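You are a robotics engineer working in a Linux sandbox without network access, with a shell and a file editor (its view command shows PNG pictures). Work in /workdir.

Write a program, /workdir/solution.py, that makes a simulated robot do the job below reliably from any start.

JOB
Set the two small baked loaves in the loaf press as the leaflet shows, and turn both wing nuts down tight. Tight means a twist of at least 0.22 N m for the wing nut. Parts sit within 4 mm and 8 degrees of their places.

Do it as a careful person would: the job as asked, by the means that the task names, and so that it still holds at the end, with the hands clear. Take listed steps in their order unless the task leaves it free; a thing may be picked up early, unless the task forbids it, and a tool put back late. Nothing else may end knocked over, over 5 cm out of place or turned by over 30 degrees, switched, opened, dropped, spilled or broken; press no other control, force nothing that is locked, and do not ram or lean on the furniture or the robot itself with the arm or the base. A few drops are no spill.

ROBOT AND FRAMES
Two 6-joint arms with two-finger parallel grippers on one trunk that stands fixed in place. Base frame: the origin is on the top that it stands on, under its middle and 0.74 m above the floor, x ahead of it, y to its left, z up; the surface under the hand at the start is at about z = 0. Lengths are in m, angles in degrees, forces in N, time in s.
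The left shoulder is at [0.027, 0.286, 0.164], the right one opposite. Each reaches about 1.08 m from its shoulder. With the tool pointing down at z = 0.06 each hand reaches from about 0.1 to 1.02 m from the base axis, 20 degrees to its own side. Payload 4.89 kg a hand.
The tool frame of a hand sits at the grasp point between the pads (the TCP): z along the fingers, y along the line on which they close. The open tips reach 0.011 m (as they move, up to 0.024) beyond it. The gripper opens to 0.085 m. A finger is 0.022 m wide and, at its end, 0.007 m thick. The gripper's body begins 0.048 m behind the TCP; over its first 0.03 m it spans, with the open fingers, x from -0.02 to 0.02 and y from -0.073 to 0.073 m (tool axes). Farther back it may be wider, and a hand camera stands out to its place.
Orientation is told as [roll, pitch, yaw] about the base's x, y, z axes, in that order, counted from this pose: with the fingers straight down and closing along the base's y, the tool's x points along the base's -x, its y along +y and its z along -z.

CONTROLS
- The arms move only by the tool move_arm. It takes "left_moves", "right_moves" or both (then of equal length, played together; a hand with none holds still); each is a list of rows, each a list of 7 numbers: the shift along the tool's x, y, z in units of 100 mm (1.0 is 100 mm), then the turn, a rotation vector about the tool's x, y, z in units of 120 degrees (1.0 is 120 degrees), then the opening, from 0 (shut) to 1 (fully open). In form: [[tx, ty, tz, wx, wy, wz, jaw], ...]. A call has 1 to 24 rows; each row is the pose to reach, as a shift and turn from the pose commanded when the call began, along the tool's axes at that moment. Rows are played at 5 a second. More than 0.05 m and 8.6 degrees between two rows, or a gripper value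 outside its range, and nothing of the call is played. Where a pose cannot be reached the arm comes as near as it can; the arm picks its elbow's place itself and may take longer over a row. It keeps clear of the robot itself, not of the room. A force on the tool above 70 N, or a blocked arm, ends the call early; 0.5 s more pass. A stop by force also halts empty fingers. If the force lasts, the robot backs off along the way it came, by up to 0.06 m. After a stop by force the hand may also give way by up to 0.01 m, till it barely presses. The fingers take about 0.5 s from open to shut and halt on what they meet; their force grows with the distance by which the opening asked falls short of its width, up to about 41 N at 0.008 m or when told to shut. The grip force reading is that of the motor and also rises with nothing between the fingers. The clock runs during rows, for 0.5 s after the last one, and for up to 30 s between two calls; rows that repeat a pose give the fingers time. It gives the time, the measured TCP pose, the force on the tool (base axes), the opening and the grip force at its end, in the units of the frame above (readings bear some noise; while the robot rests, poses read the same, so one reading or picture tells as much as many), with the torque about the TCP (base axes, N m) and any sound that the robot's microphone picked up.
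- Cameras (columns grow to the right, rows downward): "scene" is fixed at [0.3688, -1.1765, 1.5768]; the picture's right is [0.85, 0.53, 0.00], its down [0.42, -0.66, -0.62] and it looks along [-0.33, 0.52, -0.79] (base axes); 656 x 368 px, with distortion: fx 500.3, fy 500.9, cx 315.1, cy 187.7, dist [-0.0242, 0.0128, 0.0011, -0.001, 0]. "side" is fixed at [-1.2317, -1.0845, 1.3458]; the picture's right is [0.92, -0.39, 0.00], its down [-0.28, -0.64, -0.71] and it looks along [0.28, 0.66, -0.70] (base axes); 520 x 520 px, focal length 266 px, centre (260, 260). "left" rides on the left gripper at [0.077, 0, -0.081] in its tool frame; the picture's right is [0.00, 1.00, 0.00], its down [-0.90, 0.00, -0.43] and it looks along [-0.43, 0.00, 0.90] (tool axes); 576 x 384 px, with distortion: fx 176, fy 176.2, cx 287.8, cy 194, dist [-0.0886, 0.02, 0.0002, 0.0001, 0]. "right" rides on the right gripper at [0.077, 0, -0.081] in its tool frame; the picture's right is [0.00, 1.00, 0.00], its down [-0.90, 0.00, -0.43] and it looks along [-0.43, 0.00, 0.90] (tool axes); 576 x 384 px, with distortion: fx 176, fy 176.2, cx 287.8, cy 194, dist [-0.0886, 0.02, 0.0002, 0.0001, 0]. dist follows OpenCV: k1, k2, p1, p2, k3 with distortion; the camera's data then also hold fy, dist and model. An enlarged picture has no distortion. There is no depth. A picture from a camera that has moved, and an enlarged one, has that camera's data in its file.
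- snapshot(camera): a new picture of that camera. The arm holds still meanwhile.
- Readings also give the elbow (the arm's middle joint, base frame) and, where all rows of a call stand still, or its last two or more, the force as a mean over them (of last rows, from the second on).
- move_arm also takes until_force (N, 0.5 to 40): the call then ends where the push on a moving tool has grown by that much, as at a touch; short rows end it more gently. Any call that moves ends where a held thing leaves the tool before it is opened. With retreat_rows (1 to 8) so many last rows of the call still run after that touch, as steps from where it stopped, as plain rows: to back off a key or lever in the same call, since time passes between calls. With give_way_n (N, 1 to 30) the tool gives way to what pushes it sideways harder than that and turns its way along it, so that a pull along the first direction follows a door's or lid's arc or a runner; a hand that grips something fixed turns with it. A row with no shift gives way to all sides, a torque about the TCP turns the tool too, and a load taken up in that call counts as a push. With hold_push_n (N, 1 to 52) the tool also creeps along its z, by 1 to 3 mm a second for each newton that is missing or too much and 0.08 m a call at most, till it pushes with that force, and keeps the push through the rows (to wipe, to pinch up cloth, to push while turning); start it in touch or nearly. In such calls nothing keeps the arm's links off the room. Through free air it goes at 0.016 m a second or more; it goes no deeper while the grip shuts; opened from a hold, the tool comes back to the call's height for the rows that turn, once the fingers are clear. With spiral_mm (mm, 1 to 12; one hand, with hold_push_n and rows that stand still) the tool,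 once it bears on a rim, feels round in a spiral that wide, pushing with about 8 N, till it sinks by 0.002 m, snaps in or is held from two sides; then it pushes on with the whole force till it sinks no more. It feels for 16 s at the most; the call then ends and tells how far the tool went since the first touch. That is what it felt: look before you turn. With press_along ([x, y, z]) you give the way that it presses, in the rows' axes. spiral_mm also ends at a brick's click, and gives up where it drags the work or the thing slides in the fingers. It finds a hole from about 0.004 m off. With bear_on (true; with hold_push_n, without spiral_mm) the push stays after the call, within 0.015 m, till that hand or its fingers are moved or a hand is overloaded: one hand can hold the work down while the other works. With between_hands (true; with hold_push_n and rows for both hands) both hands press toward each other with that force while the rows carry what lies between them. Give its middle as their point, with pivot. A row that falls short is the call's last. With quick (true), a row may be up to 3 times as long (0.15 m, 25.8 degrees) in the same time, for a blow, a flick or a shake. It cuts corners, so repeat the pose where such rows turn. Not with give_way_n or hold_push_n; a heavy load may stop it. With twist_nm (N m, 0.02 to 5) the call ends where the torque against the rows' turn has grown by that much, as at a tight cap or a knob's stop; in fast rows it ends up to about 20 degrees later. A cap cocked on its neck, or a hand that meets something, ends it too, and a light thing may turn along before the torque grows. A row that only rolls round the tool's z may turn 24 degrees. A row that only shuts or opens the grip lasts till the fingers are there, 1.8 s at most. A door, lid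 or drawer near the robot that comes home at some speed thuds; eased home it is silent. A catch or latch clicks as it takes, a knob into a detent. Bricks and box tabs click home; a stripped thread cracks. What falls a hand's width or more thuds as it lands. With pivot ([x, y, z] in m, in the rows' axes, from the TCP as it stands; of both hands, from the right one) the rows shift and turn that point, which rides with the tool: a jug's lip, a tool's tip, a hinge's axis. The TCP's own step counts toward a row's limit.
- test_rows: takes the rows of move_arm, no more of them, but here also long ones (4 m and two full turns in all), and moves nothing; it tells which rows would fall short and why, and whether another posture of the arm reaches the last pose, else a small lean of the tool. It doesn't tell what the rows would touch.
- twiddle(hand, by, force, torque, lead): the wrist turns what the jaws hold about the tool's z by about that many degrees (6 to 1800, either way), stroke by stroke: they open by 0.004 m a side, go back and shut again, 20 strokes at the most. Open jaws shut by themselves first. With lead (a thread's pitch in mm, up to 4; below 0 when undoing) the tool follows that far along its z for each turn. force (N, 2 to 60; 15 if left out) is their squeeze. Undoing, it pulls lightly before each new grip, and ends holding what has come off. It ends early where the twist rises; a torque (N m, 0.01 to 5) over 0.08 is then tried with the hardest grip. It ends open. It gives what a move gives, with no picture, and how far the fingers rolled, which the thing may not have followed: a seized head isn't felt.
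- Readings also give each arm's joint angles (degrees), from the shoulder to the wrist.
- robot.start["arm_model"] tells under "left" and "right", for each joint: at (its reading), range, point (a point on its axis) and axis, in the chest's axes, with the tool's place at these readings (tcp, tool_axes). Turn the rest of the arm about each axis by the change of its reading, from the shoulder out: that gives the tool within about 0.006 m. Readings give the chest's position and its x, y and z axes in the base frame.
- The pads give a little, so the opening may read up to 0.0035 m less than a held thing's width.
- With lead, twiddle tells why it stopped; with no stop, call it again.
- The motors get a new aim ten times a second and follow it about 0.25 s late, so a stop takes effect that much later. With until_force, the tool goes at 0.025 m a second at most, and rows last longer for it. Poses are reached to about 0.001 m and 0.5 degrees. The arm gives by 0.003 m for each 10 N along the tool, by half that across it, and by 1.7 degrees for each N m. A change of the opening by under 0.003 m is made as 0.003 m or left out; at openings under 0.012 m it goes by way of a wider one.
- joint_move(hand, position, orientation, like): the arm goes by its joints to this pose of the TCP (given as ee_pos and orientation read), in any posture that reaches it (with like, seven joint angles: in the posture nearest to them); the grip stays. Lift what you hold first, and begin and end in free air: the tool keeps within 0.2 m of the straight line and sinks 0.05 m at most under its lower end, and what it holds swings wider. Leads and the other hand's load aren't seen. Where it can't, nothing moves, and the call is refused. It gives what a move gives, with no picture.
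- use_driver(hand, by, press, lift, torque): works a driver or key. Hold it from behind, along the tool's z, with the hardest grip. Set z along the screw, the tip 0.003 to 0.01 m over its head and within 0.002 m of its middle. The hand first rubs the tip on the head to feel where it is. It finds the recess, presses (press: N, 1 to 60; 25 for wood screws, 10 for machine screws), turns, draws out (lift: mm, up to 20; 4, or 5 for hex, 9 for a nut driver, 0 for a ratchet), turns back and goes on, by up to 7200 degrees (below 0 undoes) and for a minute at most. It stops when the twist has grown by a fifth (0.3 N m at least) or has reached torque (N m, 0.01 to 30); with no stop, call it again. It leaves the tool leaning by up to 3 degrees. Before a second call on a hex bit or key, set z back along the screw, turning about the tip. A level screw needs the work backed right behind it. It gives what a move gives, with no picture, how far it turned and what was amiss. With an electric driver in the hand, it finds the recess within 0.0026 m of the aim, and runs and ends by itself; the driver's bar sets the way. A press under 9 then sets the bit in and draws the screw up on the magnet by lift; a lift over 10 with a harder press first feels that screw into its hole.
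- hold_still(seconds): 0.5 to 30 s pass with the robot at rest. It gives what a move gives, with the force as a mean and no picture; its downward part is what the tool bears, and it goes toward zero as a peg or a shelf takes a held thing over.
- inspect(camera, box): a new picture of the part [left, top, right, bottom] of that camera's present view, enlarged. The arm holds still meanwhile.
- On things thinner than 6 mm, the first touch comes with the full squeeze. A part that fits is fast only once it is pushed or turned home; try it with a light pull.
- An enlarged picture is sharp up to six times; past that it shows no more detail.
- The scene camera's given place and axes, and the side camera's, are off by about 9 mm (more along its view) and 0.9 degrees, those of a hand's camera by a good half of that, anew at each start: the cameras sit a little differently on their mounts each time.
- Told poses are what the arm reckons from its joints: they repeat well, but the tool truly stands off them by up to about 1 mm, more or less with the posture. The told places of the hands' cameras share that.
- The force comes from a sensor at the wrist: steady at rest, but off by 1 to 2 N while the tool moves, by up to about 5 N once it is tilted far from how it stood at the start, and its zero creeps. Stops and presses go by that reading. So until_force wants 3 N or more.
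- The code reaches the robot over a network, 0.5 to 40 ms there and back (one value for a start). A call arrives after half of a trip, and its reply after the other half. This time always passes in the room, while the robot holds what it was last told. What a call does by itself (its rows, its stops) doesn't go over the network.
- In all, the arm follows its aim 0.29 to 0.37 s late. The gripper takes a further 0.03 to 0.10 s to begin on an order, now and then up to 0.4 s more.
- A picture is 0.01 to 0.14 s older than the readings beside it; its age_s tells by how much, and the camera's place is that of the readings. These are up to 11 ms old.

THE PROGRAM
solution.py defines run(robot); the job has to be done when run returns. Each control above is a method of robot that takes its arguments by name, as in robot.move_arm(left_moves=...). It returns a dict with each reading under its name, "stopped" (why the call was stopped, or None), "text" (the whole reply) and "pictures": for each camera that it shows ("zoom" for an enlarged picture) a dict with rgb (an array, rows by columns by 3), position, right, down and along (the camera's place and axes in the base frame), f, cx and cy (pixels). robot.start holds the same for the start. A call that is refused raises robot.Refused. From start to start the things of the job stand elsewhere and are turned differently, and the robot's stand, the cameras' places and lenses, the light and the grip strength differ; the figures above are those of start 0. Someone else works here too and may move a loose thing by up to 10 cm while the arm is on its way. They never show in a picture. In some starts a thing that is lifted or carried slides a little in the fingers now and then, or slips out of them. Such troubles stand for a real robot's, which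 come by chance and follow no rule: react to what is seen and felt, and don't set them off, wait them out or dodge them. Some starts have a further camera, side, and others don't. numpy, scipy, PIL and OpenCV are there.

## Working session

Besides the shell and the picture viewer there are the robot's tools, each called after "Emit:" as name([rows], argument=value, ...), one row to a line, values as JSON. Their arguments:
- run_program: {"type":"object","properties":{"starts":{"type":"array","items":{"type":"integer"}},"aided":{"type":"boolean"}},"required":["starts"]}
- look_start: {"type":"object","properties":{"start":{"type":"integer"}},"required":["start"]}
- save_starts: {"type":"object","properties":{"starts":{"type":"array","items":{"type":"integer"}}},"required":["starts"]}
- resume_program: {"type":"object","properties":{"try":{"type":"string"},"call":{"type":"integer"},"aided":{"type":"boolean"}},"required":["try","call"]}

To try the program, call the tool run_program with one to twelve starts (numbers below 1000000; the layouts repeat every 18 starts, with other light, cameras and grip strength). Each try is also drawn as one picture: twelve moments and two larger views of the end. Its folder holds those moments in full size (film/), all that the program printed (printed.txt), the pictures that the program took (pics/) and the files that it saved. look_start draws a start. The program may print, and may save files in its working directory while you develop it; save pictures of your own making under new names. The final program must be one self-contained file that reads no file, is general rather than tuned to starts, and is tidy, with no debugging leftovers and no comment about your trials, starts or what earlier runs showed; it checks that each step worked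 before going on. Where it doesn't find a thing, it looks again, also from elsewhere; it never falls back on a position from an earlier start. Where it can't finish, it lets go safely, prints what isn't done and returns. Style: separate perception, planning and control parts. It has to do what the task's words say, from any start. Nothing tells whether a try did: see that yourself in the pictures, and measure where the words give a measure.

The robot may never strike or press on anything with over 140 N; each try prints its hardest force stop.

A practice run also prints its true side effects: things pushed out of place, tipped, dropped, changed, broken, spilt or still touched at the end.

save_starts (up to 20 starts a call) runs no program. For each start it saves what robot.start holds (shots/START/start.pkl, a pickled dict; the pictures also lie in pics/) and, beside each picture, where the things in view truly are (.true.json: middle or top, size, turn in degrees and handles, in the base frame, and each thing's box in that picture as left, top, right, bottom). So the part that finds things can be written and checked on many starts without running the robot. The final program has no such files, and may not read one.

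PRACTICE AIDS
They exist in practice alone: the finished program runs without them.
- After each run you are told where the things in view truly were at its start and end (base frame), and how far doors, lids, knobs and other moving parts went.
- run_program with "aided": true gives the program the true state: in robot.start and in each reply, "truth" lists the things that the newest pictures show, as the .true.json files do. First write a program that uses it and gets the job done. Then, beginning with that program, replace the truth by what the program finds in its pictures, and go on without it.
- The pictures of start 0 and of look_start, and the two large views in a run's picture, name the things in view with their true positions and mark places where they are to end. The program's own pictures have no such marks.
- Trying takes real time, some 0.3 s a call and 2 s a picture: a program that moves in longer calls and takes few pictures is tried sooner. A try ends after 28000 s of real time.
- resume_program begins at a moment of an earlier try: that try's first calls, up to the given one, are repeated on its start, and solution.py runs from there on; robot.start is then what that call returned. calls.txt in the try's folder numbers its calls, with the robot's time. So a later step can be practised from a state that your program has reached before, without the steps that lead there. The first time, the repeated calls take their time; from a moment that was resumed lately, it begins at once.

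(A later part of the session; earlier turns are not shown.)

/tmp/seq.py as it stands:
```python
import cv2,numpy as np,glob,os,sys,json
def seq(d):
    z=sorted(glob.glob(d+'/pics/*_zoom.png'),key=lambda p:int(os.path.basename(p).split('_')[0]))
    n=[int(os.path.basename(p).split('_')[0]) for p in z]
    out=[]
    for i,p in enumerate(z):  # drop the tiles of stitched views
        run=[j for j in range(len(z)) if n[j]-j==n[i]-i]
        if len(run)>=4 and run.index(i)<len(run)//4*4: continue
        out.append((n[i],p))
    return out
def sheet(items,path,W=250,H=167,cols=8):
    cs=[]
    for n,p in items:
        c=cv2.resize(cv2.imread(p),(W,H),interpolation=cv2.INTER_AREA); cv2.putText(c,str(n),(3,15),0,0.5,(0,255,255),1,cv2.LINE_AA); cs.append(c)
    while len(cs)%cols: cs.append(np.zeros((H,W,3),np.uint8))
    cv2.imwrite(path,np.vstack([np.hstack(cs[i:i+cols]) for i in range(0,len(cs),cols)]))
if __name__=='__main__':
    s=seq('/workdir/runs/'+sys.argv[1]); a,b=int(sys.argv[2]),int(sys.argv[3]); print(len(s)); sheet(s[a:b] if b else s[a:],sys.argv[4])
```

View /tmp/q1.png

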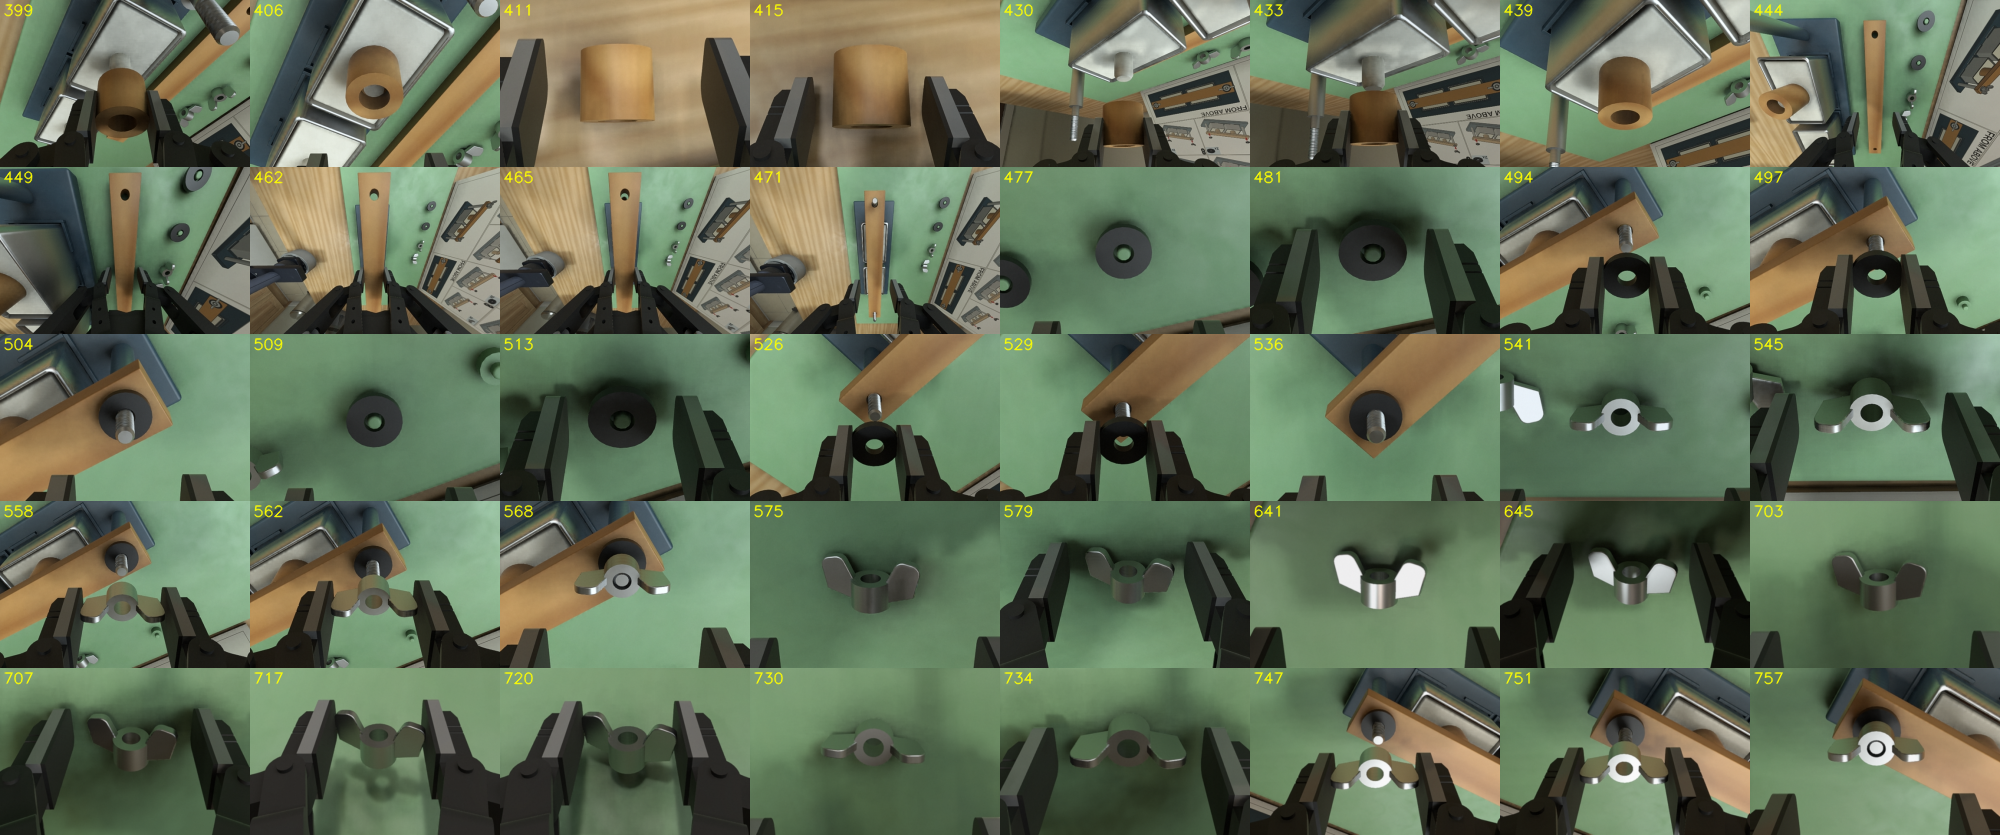

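View /tmp/q2.png

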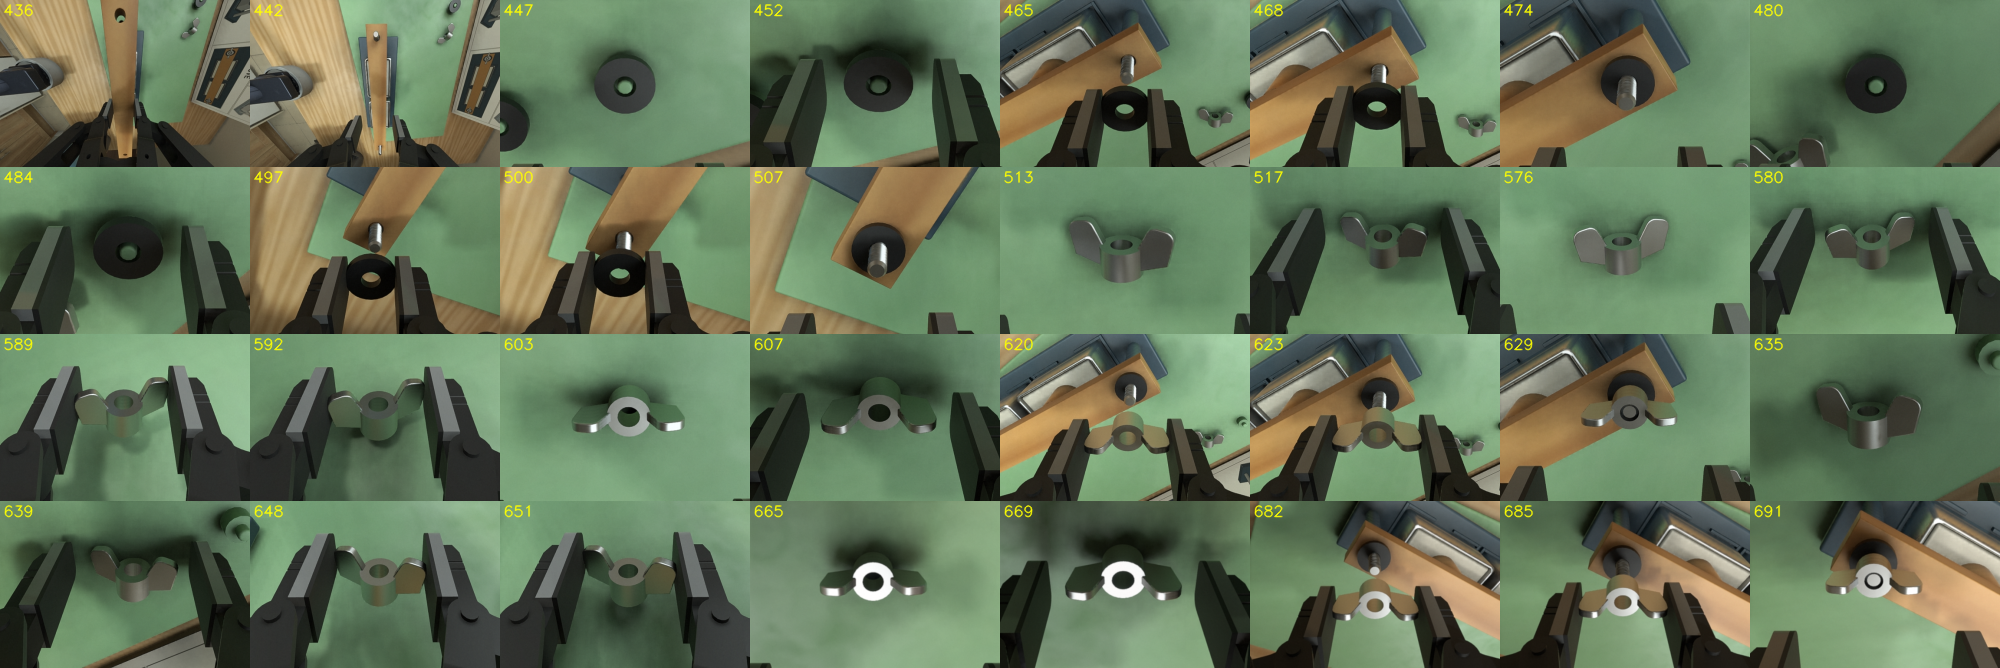

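Emit:
run_program(starts=[236,237,238,239,240,241,242,243,244,245,246,247])

```text
start 236: the program ran to its end; ended at 1530 s after 1115 calls; force stops 0; side effects: none; picture: runs/046_start236/film.png
truly, at the start (base frame, m): press base middle [0.245, 0.095, 0.08], turned -90.0 degrees; press bar middle [0.347, 0.095, 0.019], turned -90.0 degrees; press mould middle [0.415, 0.34, 0.039], turned -92.0 degrees; small baked loaf middle [0.33, -0.268, 0.027], turned 136.0 degrees; pressing plate middle [0.423, -0.06, 0.027], turned -90.0 degrees; wooden spacer middle [0.256, 0.296, 0.027], turned -90.0 degrees; black washer middle [0.42, 0.235, 0.022], turned -90.0 degrees; press mould middle [0.32, 0.34, 0.039], turned -88.0 degrees; small baked loaf middle [0.131, -0.025, 0.02], turned 85.0 degrees; pressing plate middle [0.457, -0.204, 0.027], turned 70.0 degrees; wooden spacer middle [0.161, 0.299, 0.027], turned -81.0 degrees; black washer middle [0.42, 0.18, 0.022], turned -90.0 degrees; wing nut middle [0.346, -0.089, 0.021], turned 97.0 degrees; wing nut middle [0.418, 0.08, 0.021], turned -35.0 degrees; loaf press leaflet middle [0.575, 0.095, 0.133], turned -90.0 degrees; green board middle [0.315, 0.095, 0.013], turned -90.0 degrees
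truly, at the end (base frame, m): press base middle [0.244, 0.095, 0.08], turned -90.0 degrees; press bar middle [0.244, 0.095, 0.119], turned -90.0 degrees; press mould middle [0.243, 0.043, 0.057], turned 90.0 degrees; small baked loaf middle [0.241, 0.045, 0.054], turned 90.0 degrees; pressing plate middle [0.245, 0.145, 0.088], turned -90.0 degrees; wooden spacer middle [0.245, 0.145, 0.097], turned -68.0 degrees; black washer middle [0.245, 0.219, 0.128], turned -93.0 degrees; press mould middle [0.244, 0.146, 0.057], turned 90.0 degrees; small baked loaf middle [0.245, 0.147, 0.054], turned -90.0 degrees; pressing plate middle [0.243, 0.043, 0.089], turned 91.0 degrees; wooden spacer middle [0.244, 0.044, 0.097], turned -38.0 degrees; black washer middle [0.243, -0.03, 0.128], turned -112.0 degrees; wing nut middle [0.243, -0.03, 0.141], turned 100.0 degrees; wing nut middle [0.245, 0.22, 0.141], turned -140.0 degrees
Setback: a loaf is not between the fingers.
Setback: a spacer is not where it was.
Setback: a wing nut is not between the fingers.
Setback: a wing nut is not between the fingers.
Setback: a wing nut is not between the fingers.
The loaves are in the press, and both wing nuts are tight.

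start 237: the program ran to its end; ended at 1393 s after 972 calls; force stops 0; side effects: none; picture: runs/046_start237/film.png
truly, at the start (base frame, m): press base middle [0.192, 0.018, 0.077], turned -80.0 degrees; press bar middle [0.397, 0.045, 0.019], turned -90.0 degrees; press mould middle [0.477, 0.372, 0.039], turned -2.0 degrees; small baked loaf middle [0.38, -0.195, 0.032], turned -87.0 degrees; pressing plate middle [0.473, -0.11, 0.027], turned -90.0 degrees; wooden spacer middle [0.192, 0.235, 0.015], turned -66.0 degrees; black washer middle [0.47, 0.185, 0.022], turned -90.0 degrees; press mould middle [0.425, 0.281, 0.039], turned 15.0 degrees; small baked loaf middle [0.198, -0.184, 0.029], turned -158.0 degrees; pressing plate middle [0.453, -0.309, 0.024], turned -117.0 degrees; wooden spacer middle [0.18, 0.354, 0.015], turned -85.0 degrees; black washer middle [0.47, 0.13, 0.022], turned -90.0 degrees; wing nut middle [0.449, 0.063, 0.021], turned 104.0 degrees; wing nut middle [0.493, -0.038, 0.021], turned 137.0 degrees; loaf press leaflet middle [0.625, 0.045, 0.133], turned -90.0 degrees; green board middle [0.365, 0.045, 0.013], turned -90.0 degrees
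truly, at the end (base frame, m): press base middle [0.257, 0.041, 0.08], turned -105.0 degrees; press bar middle [0.257, 0.042, 0.119], turned -106.0 degrees; press mould middle [0.271, 0.091, 0.057], turned -105.0 degrees; small baked loaf middle [0.242, -0.009, 0.054], turned -104.0 degrees; pressing plate middle [0.243, -0.01, 0.088], turned -105.0 degrees; black washer middle [0.29, 0.161, 0.128], turned -99.0 degrees; press mould middle [0.243, -0.009, 0.057], turned -105.0 degrees; small baked loaf middle [0.271, 0.09, 0.054], turned 73.0 degrees; pressing plate middle [0.271, 0.09, 0.088], turned -105.0 degrees; wooden spacer middle [0.272, 0.09, 0.097], turned -127.0 degrees; black washer middle [0.224, -0.079, 0.128], turned -137.0 degrees; wing nut middle [0.29, 0.162, 0.141], turned -157.0 degrees; wing nut middle [0.224, -0.079, 0.141], turned 100.0 degrees
Setback: the grip is too weak to lift a base.
The loaves are in the press, and both wing nuts are tight.

start 238: the program ran to its end; ended at 1270 s after 895 calls; force stops 0; side effects: none; picture: runs/046_start238/film.png
truly, at the start (base frame, m): press base middle [0.252, -0.033, 0.08], turned -101.0 degrees; press bar middle [0.397, -0.005, 0.019], turned -90.0 degrees; press mould middle [0.503, 0.307, 0.039], turned 170.0 degrees; small baked loaf middle [0.498, -0.287, 0.032], turned -166.0 degrees; pressing plate middle [0.47, -0.085, 0.027], turned 71.0 degrees; wooden spacer middle [0.25, 0.31, 0.027], turned 110.0 degrees; black washer middle [0.47, 0.135, 0.022], turned -90.0 degrees; press mould middle [0.365, 0.267, 0.039], turned 86.0 degrees; small baked loaf middle [0.213, -0.288, 0.032], turned -72.0 degrees; pressing plate middle [0.4, -0.35, 0.026],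 turned 73.0 degrees; wooden spacer middle [0.192, 0.304, 0.02], turned 141.0 degrees; black washer middle [0.47, 0.08, 0.022], turned -90.0 degrees; wing nut middle [0.321, 0.161, 0.02], turned 43.0 degrees; wing nut middle [0.36, -0.041, 0.02], turned 90.0 degrees; loaf press leaflet middle [0.625, -0.005, 0.133], turned -90.0 degrees; green board middle [0.365, -0.005, 0.013], turned -90.0 degrees
truly, at the end (base frame, m): press base middle [0.253, -0.032, 0.08], turned -101.0 degrees; press bar middle [0.254, -0.032, 0.119], turned -101.0 degrees; press mould middle [0.264, 0.02, 0.057], turned 79.0 degrees; small baked loaf middle [0.266, 0.021, 0.054], turned -101.0 degrees; pressing plate middle [0.245, -0.084, 0.088], turned 79.0 degrees; wooden spacer middle [0.266, 0.02, 0.097], turned 106.0 degrees; black washer middle [0.278, 0.091, 0.128], turned -111.0 degrees; press mould middle [0.244, -0.084, 0.057], turned -101.0 degrees; small baked loaf middle [0.244, -0.083, 0.054], turned -100.0 degrees; pressing plate middle [0.265, 0.019, 0.088], turned -101.0 degrees; wooden spacer middle [0.246, -0.083, 0.097], turned 161.0 degrees; black washer middle [0.23, -0.154, 0.128], turned -125.0 degrees; wing nut middle [0.277, 0.091, 0.141], turned 12.0 degrees; wing nut middle [0.229, -0.154, 0.141], turned 88.0 degrees
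Setback: a wing nut is not between the fingers.
Setback: a spacer is not where it was.
The loaves are in the press, and both wing nuts are tight.

start 239: the program ran to its end; ended at 1141 s after 804 calls; force stops 0; side effects: none; picture: runs/046_start239/film.png
truly, at the start (base frame, m): press base middle [0.237, 0.091, 0.08], turned -90.0 degrees; press bar middle [0.338, 0.092, 0.019], turned -90.0 degrees; press mould middle [0.478, 0.376, 0.035], turned -82.0 degrees; small baked loaf middle [0.316, -0.206, 0.032], turned 128.0 degrees; pressing plate middle [0.415, -0.063, 0.027], turned -90.0 degrees; wooden spacer middle [0.176, 0.465, 0.015], turned 7.0 degrees; black washer middle [0.411, 0.232, 0.022], turned -90.0 degrees; press mould middle [0.307, 0.409, 0.039], turned 47.0 degrees; small baked loaf middle [0.197, -0.159, 0.032], turned 127.0 degrees; pressing plate middle [0.47, -0.21, 0.025], turned 147.0 degrees; wooden spacer middle [0.134, 0.308, 0.015], turned 10.0 degrees; black washer middle [0.411, 0.177, 0.022], turned -90.0 degrees; wing nut middle [0.411, 0.112, 0.023], turned -90.0 degrees; wing nut middle [0.329, -0.084, 0.021], turned -65.0 degrees; loaf press leaflet middle [0.575, 0.095, 0.133], turned -90.0 degrees; green board middle [0.307, 0.091, 0.013], turned -90.0 degrees
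truly, at the end (base frame, m): press base middle [0.236, 0.091, 0.08], turned -90.0 degrees; press bar middle [0.236, 0.09, 0.119], turned -90.0 degrees; press mould middle [0.236, 0.04, 0.057], turned 90.0 degrees; small baked loaf middle [0.236, 0.038, 0.054], turned 90.0 degrees; pressing plate middle [0.237, 0.038, 0.088], turned -90.0 degrees; black washer middle [0.236, 0.215, 0.128], turned -101.0 degrees; press mould middle [0.235, 0.142, 0.057], turned -90.0 degrees; small baked loaf middle [0.234, 0.14, 0.054], turned 90.0 degrees; pressing plate middle [0.235, 0.143, 0.088], turned -90.0 degrees; wooden spacer middle [0.235, 0.143, 0.097], turned 8.0 degrees; black washer middle [0.236, -0.034, 0.128], turned -140.0 degrees; wing nut middle [0.236, 0.216, 0.141], turned -131.0 degrees; wing nut middle [0.236, -0.034, 0.141], turned -73.0 degrees
The loaves are in the press, and both wing nuts are tight.

start 240: the program ran to its end; ended at 1169 s after 868 calls; force stops 0; side effects: none; picture: runs/046_start240/film.png
truly, at the start (base frame, m): press base middle [0.295, 0.045, 0.08], turned -90.0 degrees; press bar middle [0.397, 0.045, 0.019], turned -90.0 degrees; press mould middle [0.47, 0.332, 0.039], turned 147.0 degrees; small baked loaf middle [0.38, -0.195, 0.032], turned -87.0 degrees; pressing plate middle [0.473, -0.11, 0.027], turned -90.0 degrees; wooden spacer middle [0.191, 0.239, 0.02], turned 174.0 degrees; black washer middle [0.47, 0.185, 0.022], turned -90.0 degrees; press mould middle [0.34, 0.332, 0.039], turned 142.0 degrees; small baked loaf middle [0.241, -0.162, 0.032], turned -149.0 degrees; pressing plate middle [0.541, -0.252, 0.023], turned -40.0 degrees; wooden spacer middle [0.172, 0.323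, 0.015], turned -92.0 degrees; black washer middle [0.47, 0.13, 0.022], turned -90.0 degrees; wing nut middle [0.458, 0.045, 0.02], turned 28.0 degrees; wing nut middle [0.336, 0.244, 0.02], turned 164.0 degrees; loaf press leaflet middle [0.625, 0.045, 0.133], turned -90.0 degrees
truly, at the end (base frame, m): press base middle [0.296, 0.042, 0.08], turned -90.0 degrees; press bar middle [0.296, 0.042, 0.119], turned -89.0 degrees; press mould middle [0.296, 0.093, 0.057], turned 90.0 degrees; small baked loaf middle [0.297, 0.092, 0.054], turned -90.0 degrees; pressing plate middle [0.297, 0.093, 0.089], turned -90.0 degrees; black washer middle [0.296, 0.167, 0.128], turned -109.0 degrees; press mould middle [0.297, -0.01, 0.057], turned 90.0 degrees; small baked loaf middle [0.298, -0.011, 0.054], turned -90.0 degrees; pressing plate middle [0.298, -0.01, 0.089], turned 90.0 degrees; wooden spacer middle [0.297, 0.092, 0.097], turned -37.0 degrees; black washer middle [0.297, -0.083, 0.128], turned -112.0 degrees; wing nut middle [0.297, -0.083, 0.141], turned -86.0 degrees; wing nut middle [0.295, 0.167, 0.141], turned -167.0 degrees
Setback: a spacer is not where it was.
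The loaves are in the press, and both wing nuts are tight.

start 241: the program ran to its end; ended at 1206 s after 897 calls; force stops 0; side effects: none; picture: runs/046_start241/film.png
truly, at the start (base frame, m): press base middle [0.195, -0.005, 0.08], turned -90.0 degrees; press bar middle [0.297, -0.005, 0.019], turned -90.0 degrees; press mould middle [0.406, 0.327, 0.039], turned 90.0 degrees; small baked loaf middle [0.35, -0.326, 0.032], turned 64.0 degrees; pressing plate middle [0.373, -0.16, 0.027], turned -90.0 degrees; wooden spacer middle [0.152, 0.334, 0.027], turned -136.0 degrees; black washer middle [0.37, 0.135, 0.022], turned -90.0 degrees; press mould middle [0.258, 0.228, 0.039], turned -66.0 degrees; small baked loaf middle [0.145, -0.243, 0.032], turned 137.0 degrees; pressing plate middle [0.462, -0.289, 0.021], turned -144.0 degrees; wooden spacer middle [0.093, 0.092, 0.02], turned -85.0 degrees; black washer middle [0.37, 0.08, 0.022], turned -90.0 degrees; wing nut middle [0.37, 0.015, 0.023], turned -90.0 degrees; wing nut middle [0.37, -0.061, 0.023], turned -90.0 degrees; loaf press leaflet middle [0.525, -0.005, 0.133], turned -90.0 degrees; green board middle [0.265, -0.005, 0.013], turned -90.0 degrees
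truly, at the end (base frame, m): press base middle [0.194, -0.004, 0.08], turned -91.0 degrees; press bar middle [0.194, -0.005, 0.119], turned -91.0 degrees; press mould middle [0.194, 0.047, 0.057], turned -91.0 degrees; small baked loaf middle [0.195, 0.048, 0.054], turned 87.0 degrees; pressing plate middle [0.194, 0.047, 0.088], turned -90.0 degrees; wooden spacer middle [0.194, -0.056, 0.097], turned -129.0 degrees; black washer middle [0.195, 0.12, 0.128], turned -108.0 degrees; press mould middle [0.194, -0.057, 0.057], turned -91.0 degrees; small baked loaf middle [0.195, -0.055, 0.054], turned 91.0 degrees; pressing plate middle [0.194, -0.056, 0.088], turned -91.0 degrees; wooden spacer middle [0.195, 0.046, 0.097], turned -8.0 degrees; black washer middle [0.193, -0.129, 0.128], turned -114.0 degrees; wing nut middle [0.195, 0.121, 0.141], turned -161.0 degrees; wing nut middle [0.192, -0.129, 0.141], turned -91.0 degrees
Setback: a spacer is not where it was.
Setback: a wing nut is not yet tight.
The loaves are in the press, and both wing nuts are tight.

start 242: the program ran to its end; ended at 1258 s after 924 calls; force stops 0; side effects: none; picture: runs/046_start242/film.png
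truly, at the start (base frame, m): press base middle [0.187, -0.057, 0.077], turned -113.0 degrees; press bar middle [0.397, -0.055, 0.019], turned -90.0 degrees; press mould middle [0.483, 0.228, 0.039], turned 91.0 degrees; small baked loaf middle [0.38, -0.295, 0.032], turned -87.0 degrees; pressing plate middle [0.473, -0.21, 0.027], turned -90.0 degrees; wooden spacer middle [0.177, 0.294, 0.015], turned 53.0 degrees; black washer middle [0.47, 0.085, 0.022], turned -90.0 degrees; press mould middle [0.37, 0.19, 0.039], turned -88.0 degrees; small baked loaf middle [0.25, -0.368, 0.032], turned 66.0 degrees; pressing plate middle [0.497, -0.363, 0.027], turned 52.0 degrees; wooden spacer middle [0.242, 0.209, 0.027], turned 123.0 degrees; black washer middle [0.47, 0.03, 0.022], turned -90.0 degrees; wing nut middle [0.47, -0.035, 0.023], turned -90.0 degrees; wing nut middle [0.473, -0.093, 0.021], turned 83.0 degrees; loaf press leaflet middle [0.625, -0.055, 0.133], turned -90.0 degrees; green board middle [0.365, -0.055, 0.013], turned -90.0 degrees
truly, at the end (base frame, m): press base middle [0.246, -0.069, 0.08], turned -89.0 degrees; press bar middle [0.246, -0.069, 0.119], turned -89.0 degrees; press mould middle [0.245, -0.018, 0.057], turned 92.0 degrees; small baked loaf middle [0.249, -0.122, 0.054], turned -89.0 degrees; pressing plate middle [0.245, -0.019, 0.088], turned -89.0 degrees; wooden spacer middle [0.248, -0.122, 0.097], turned 99.0 degrees; black washer middle [0.243, 0.055, 0.128], turned -113.0 degrees; press mould middle [0.248, -0.122, 0.057], turned -88.0 degrees; small baked loaf middle [0.244, -0.018, 0.054], turned -89.0 degrees; pressing plate middle [0.248, -0.122, 0.088], turned 91.0 degrees; wooden spacer middle [0.245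, -0.02, 0.097], turned 105.0 degrees; black washer middle [0.249, -0.194, 0.128], turned -112.0 degrees; wing nut middle [0.249, -0.194, 0.141], turned -110.0 degrees; wing nut middle [0.243, 0.056, 0.141], turned -73.0 degrees
Setback: the grip is too weak to lift a base.
Setback: a bar is not where it was.
The loaves are in the press, and both wing nuts are tight.

start 243: the program ran to its end; ended at 1345 s after 1046 calls; force stops 0; side effects: none; picture: runs/046_start243/film.png
truly, at the start (base frame, m): press base middle [0.295, 0.045, 0.08], turned -90.0 degrees; press bar middle [0.397, 0.045, 0.019], turned -90.0 degrees; press mould middle [0.466, 0.357, 0.039], turned 66.0 degrees; small baked loaf middle [0.399, -0.228, 0.032], turned 80.0 degrees; pressing plate middle [0.47, -0.093, 0.027], turned 84.0 degrees; wooden spacer middle [0.218, 0.373, 0.027], turned 93.0 degrees; black washer middle [0.47, 0.185, 0.022], turned -90.0 degrees; press mould middle [0.339, 0.34, 0.039], turned -143.0 degrees; small baked loaf middle [0.18, -0.071, 0.02], turned 83.0 degrees; pressing plate middle [0.527, -0.253, 0.025], turned 13.0 degrees; wooden spacer middle [0.168, 0.274, 0.015], turned -102.0 degrees; black washer middle [0.47, 0.13, 0.022], turned -90.0 degrees; wing nut middle [0.47, 0.065, 0.023], turned -90.0 degrees; wing nut middle [0.464, 0.009, 0.021], turned 85.0 degrees; loaf press leaflet middle [0.629, 0.036, 0.133], turned -90.0 degrees; green board middle [0.365, 0.045, 0.013], turned -90.0 degrees
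truly, at the end (base frame, m): press base middle [0.296, 0.048, 0.08], turned -90.0 degrees; press bar middle [0.297, 0.047, 0.119], turned -90.0 degrees; press mould middle [0.297, 0.099, 0.057], turned -90.0 degrees; small baked loaf middle [0.298, -0.003, 0.054], turned 90.0 degrees; pressing plate middle [0.298, -0.004, 0.089], turned 90.0 degrees; wooden spacer middle [0.299, 0.098, 0.097], turned -128.0 degrees; black washer middle [0.297, 0.173, 0.128], turned -101.0 degrees; press mould middle [0.297, -0.004, 0.057], turned 90.0 degrees; small baked loaf middle [0.296, 0.099, 0.054], turned 90.0 degrees; pressing plate middle [0.299, 0.098, 0.089], turned 90.0 degrees; black washer middle [0.296, -0.077, 0.128], turned -107.0 degrees; wing nut middle [0.296, 0.173, 0.141], turned -154.0 degrees; wing nut middle [0.296, -0.077, 0.141], turned 89.0 degrees
Setback: a loaf is not between the fingers.
Setback: a plate is not where it was.
Setback: a bar is not between the fingers.
The loaves are in the press, and both wing nuts are tight.

start 244: the program ran to its end; ended at 1513 s after 1088 calls; force stops 0; side effects: none; picture: runs/046_start244/film.png
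truly, at the start (base frame, m): press base middle [0.295, 0.045, 0.08], turned -90.0 degrees; press bar middle [0.397, 0.045, 0.019], turned -90.0 degrees; press mould middle [0.505, 0.373, 0.039], turned 114.0 degrees; small baked loaf middle [0.373, -0.257, 0.032], turned 84.0 degrees; pressing plate middle [0.473, -0.11, 0.027], turned -90.0 degrees; wooden spacer middle [0.212, 0.367, 0.027], turned 84.0 degrees; black washer middle [0.47, 0.185, 0.022], turned -90.0 degrees; press mould middle [0.366, 0.316, 0.039], turned -139.0 degrees; small baked loaf middle [0.214, -0.165, 0.032], turned -63.0 degrees; pressing plate middle [0.498, -0.246, 0.027], turned -128.0 degrees; wooden spacer middle [0.233, 0.308, 0.027], turned 159.0 degrees; black washer middle [0.47, 0.13, 0.022], turned -90.0 degrees; wing nut middle [0.459, 0.047, 0.021], turned 163.0 degrees; wing nut middle [0.454, -0.011, 0.021], turned -168.0 degrees; loaf press leaflet middle [0.625, 0.045, 0.133], turned -90.0 degrees; green board middle [0.365, 0.045, 0.013], turned -90.0 degrees
truly, at the end (base frame, m): press base middle [0.295, 0.045, 0.08], turned -90.0 degrees; press bar middle [0.296, 0.045, 0.119], turned -90.0 degrees; press mould middle [0.295, -0.006, 0.057], turned -90.0 degrees; small baked loaf middle [0.296, -0.004, 0.054], turned 90.0 degrees; pressing plate middle [0.297, 0.097, 0.088], turned -90.0 degrees; wooden spacer middle [0.296, -0.006, 0.097], turned -156.0 degrees; black washer middle [0.297, 0.17, 0.128], turned -111.0 degrees; press mould middle [0.296, 0.098, 0.057], turned 90.0 degrees; small baked loaf middle [0.298, 0.098, 0.054], turned -91.0 degrees; pressing plate middle [0.295, -0.006, 0.088], turned -90.0 degrees; wooden spacer middle [0.297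, 0.097, 0.097], turned 172.0 degrees; black washer middle [0.295, -0.079, 0.128], turned -118.0 degrees; wing nut middle [0.296, 0.17, 0.141], turned -157.0 degrees; wing nut middle [0.294, -0.08, 0.141], turned 79.0 degrees
Setback: a mould is not between the fingers.
Setback: no hand can take a mould where it lies.
Setback: no hand can take a mould where it lies.
Setback: no hand can take a mould where it lies.
Setback: a loaf is not seen in its place.
The loaves are in the press, and both wing nuts are tight.

start 245: the program ran to its end; ended at 1371 s after 989 calls; force stops 0; side effects: none; picture: runs/046_start245/film.png
truly, at the start (base frame, m): press base middle [0.245, 0.095, 0.08], turned -90.0 degrees; press bar middle [0.347, 0.095, 0.019], turned -90.0 degrees; press mould middle [0.426, 0.385, 0.039], turned -143.0 degrees; small baked loaf middle [0.334, -0.179, 0.032], turned 59.0 degrees; pressing plate middle [0.423, -0.06, 0.027], turned -90.0 degrees; wooden spacer middle [0.192, 0.277, 0.027], turned -43.0 degrees; black washer middle [0.42, 0.235, 0.022], turned -90.0 degrees; press mould middle [0.301, 0.377, 0.039], turned -71.0 degrees; small baked loaf middle [0.246, -0.111, 0.032], turned 74.0 degrees; pressing plate middle [0.454, -0.199, 0.027], turned 104.0 degrees; wooden spacer middle [0.187, 0.382, 0.027], turned -30.0 degrees; black washer middle [0.42, 0.18, 0.022], turned -90.0 degrees; wing nut middle [0.405, 0.015, 0.021], turned 30.0 degrees; wing nut middle [0.358, 0.286, 0.021], turned -114.0 degrees; loaf press leaflet middle [0.578, 0.101, 0.133], turned -89.0 degrees; green board middle [0.315, 0.095, 0.013], turned -90.0 degrees
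truly, at the end (base frame, m): press base middle [0.247, 0.094, 0.08], turned -90.0 degrees; press bar middle [0.247, 0.094, 0.119], turned -90.0 degrees; press mould middle [0.247, 0.145, 0.057], turned 90.0 degrees; small baked loaf middle [0.248, 0.043, 0.054], turned 90.0 degrees; pressing plate middle [0.247, 0.146, 0.088], turned -90.0 degrees; wooden spacer middle [0.248, 0.145, 0.097], turned 64.0 degrees; black washer middle [0.246, 0.219, 0.128], turned -92.0 degrees; press mould middle [0.247, 0.042, 0.057], turned 90.0 degrees; small baked loaf middle [0.248, 0.146, 0.054], turned 91.0 degrees; pressing plate middle [0.248, 0.042, 0.089], turned -89.0 degrees; wooden spacer middle [0.248, 0.042, 0.097], turned -19.0 degrees; black washer middle [0.248, -0.031, 0.128], turned -119.0 degrees; wing nut middle [0.248, -0.031, 0.141], turned -163.0 degrees; wing nut middle [0.246, 0.219, 0.141], turned -132.0 degrees
Setback: a loaf is not where it was.
Setback: a wing nut is not between the fingers.
Setback: a wing nut is not between the fingers.
The loaves are in the press, and both wing nuts are tight.

start 246: the program ran to its end; ended at 1227 s after 837 calls; force stops 0; side effects: none; picture: runs/046_start246/film.png
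truly, at the start (base frame, m): press base middle [0.192, -0.024, 0.078], turned 75.0 degrees; press bar middle [0.397, 0.045, 0.019], turned -90.0 degrees; press mould middle [0.494, 0.353, 0.039], turned -128.0 degrees; small baked loaf middle [0.416, -0.207, 0.032], turned -179.0 degrees; pressing plate middle [0.473, -0.11, 0.027], turned -90.0 degrees; wooden spacer middle [0.225, 0.335, 0.027], turned -25.0 degrees; black washer middle [0.47, 0.185, 0.022], turned -90.0 degrees; press mould middle [0.362, 0.272, 0.039], turned -55.0 degrees; small baked loaf middle [0.291, -0.282, 0.032], turned -67.0 degrees; pressing plate middle [0.531, -0.259, 0.024], turned -177.0 degrees; wooden spacer middle [0.249, 0.188, 0.027], turned 133.0 degrees; black washer middle [0.47, 0.13, 0.022], turned -90.0 degrees; wing nut middle [0.489, 0.082, 0.021], turned 8.0 degrees; wing nut middle [0.492, 0.025, 0.021], turned 49.0 degrees; loaf press leaflet middle [0.625, 0.045, 0.133], turned -90.0 degrees; green board middle [0.365, 0.045, 0.013], turned -90.0 degrees
truly, at the end (base frame, m): press base middle [0.248, -0.026, 0.08], turned 90.0 degrees; press bar middle [0.247, -0.026, 0.119], turned -90.0 degrees; press mould middle [0.249, 0.025, 0.057], turned 90.0 degrees; small baked loaf middle [0.25, 0.025, 0.054], turned 90.0 degrees; pressing plate middle [0.248, -0.077, 0.088], turned -90.0 degrees; wooden spacer middle [0.248, -0.077, 0.097], turned 17.0 degrees; black washer middle [0.249, 0.099, 0.128], turned -120.0 degrees; press mould middle [0.248, -0.078, 0.057], turned -90.0 degrees; small baked loaf middle [0.249, -0.076, 0.054], turned -89.0 degrees; pressing plate middle [0.249, 0.025, 0.088], turned -90.0 degrees; wooden spacer middle [0.25, 0.026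, 0.097], turned 112.0 degrees; black washer middle [0.248, -0.152, 0.128], turned -123.0 degrees; wing nut middle [0.249, 0.099, 0.141], turned -162.0 degrees; wing nut middle [0.247, -0.151, 0.141], turned -86.0 degrees
The loaves are in the press, and both wing nuts are tight.

start 247: the program ran to its end; ended at 1158 s after 871 calls; force stops 0; side effects: none; picture: runs/046_start247/film.png
truly, at the start (base frame, m): press base middle [0.182, 0.025, 0.077], turned -62.0 degrees; press bar middle [0.397, 0.045, 0.019], turned -90.0 degrees; press mould middle [0.478, 0.398, 0.036], turned -8.0 degrees; small baked loaf middle [0.379, -0.215, 0.032], turned -49.0 degrees; pressing plate middle [0.473, -0.11, 0.027], turned -90.0 degrees; wooden spacer middle [0.232, 0.222, 0.027], turned 140.0 degrees; black washer middle [0.47, 0.185, 0.022], turned -90.0 degrees; press mould middle [0.37, 0.29, 0.039], turned -88.0 degrees; small baked loaf middle [0.248, -0.21, 0.032], turned -34.0 degrees; pressing plate middle [0.473, -0.225, 0.027], turned -90.0 degrees; wooden spacer middle [0.171, 0.302, 0.015], turned 97.0 degrees; black washer middle [0.47, 0.13, 0.022], turned -90.0 degrees; wing nut middle [0.35, 0.216, 0.02], turned -2.0 degrees; wing nut middle [0.471, 0.064, 0.02], turned 91.0 degrees; loaf press leaflet middle [0.625, 0.045, 0.133], turned -90.0 degrees; green board middle [0.365, 0.045, 0.013], turned -90.0 degrees
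truly, at the end (base frame, m): press base middle [0.251, 0.027, 0.08], turned -90.0 degrees; press bar middle [0.251, 0.027, 0.119], turned -91.0 degrees; press mould middle [0.25, -0.026, 0.057], turned -90.0 degrees; small baked loaf middle [0.252, 0.079, 0.054], turned -91.0 degrees; pressing plate middle [0.252, 0.078, 0.089], turned -90.0 degrees; wooden spacer middle [0.252, 0.077, 0.097], turned 112.0 degrees; black washer middle [0.252, 0.151, 0.128], turned -102.0 degrees; press mould middle [0.252, 0.078, 0.057], turned -91.0 degrees; small baked loaf middle [0.251, -0.026, 0.054], turned -90.0 degrees; pressing plate middle [0.251, -0.027, 0.088], turned -91.0 degrees; wooden spacer middle [0.252, -0.028, 0.097], turned 6.0 degrees; black washer middle [0.25, -0.098, 0.128], turned -129.0 degrees; wing nut middle [0.252, 0.152, 0.141], turned 32.0 degrees; wing nut middle [0.25, -0.098, 0.141], turned 168.0 degrees
Setback: the left hand fell short of its aim.
The loaves are in the press, and both wing nuts are tight.
```

```bash
cd /workdir && python3 - <<'EOF'
import cv2,numpy as np,glob,os
def cell(im,t,W=480,H=270):
    c=cv2.resize(im,(W,H),interpolation=cv2.INTER_AREA); cv2.putText(c,t,(5,20),0,0.7,(0,255,255),2); return c
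A=[cell(cv2.imread(sorted(glob.glob(f'/workdir/runs/046_start{s}/film/*'))[-1]),str(s)) for s in range(236,248)]
cv2.imwrite('/tmp/end_a.png',np.vstack([np.hstack(A[i:i+4]) for i in (0,4,8)]))
EOF
python3 /tmp/seq.py 046_start244 8 56 /tmp/q1.png; python3 /tmp/seq.py 046_start243 -64 -24 /tmp/q2.png
```

```text
111
120
```

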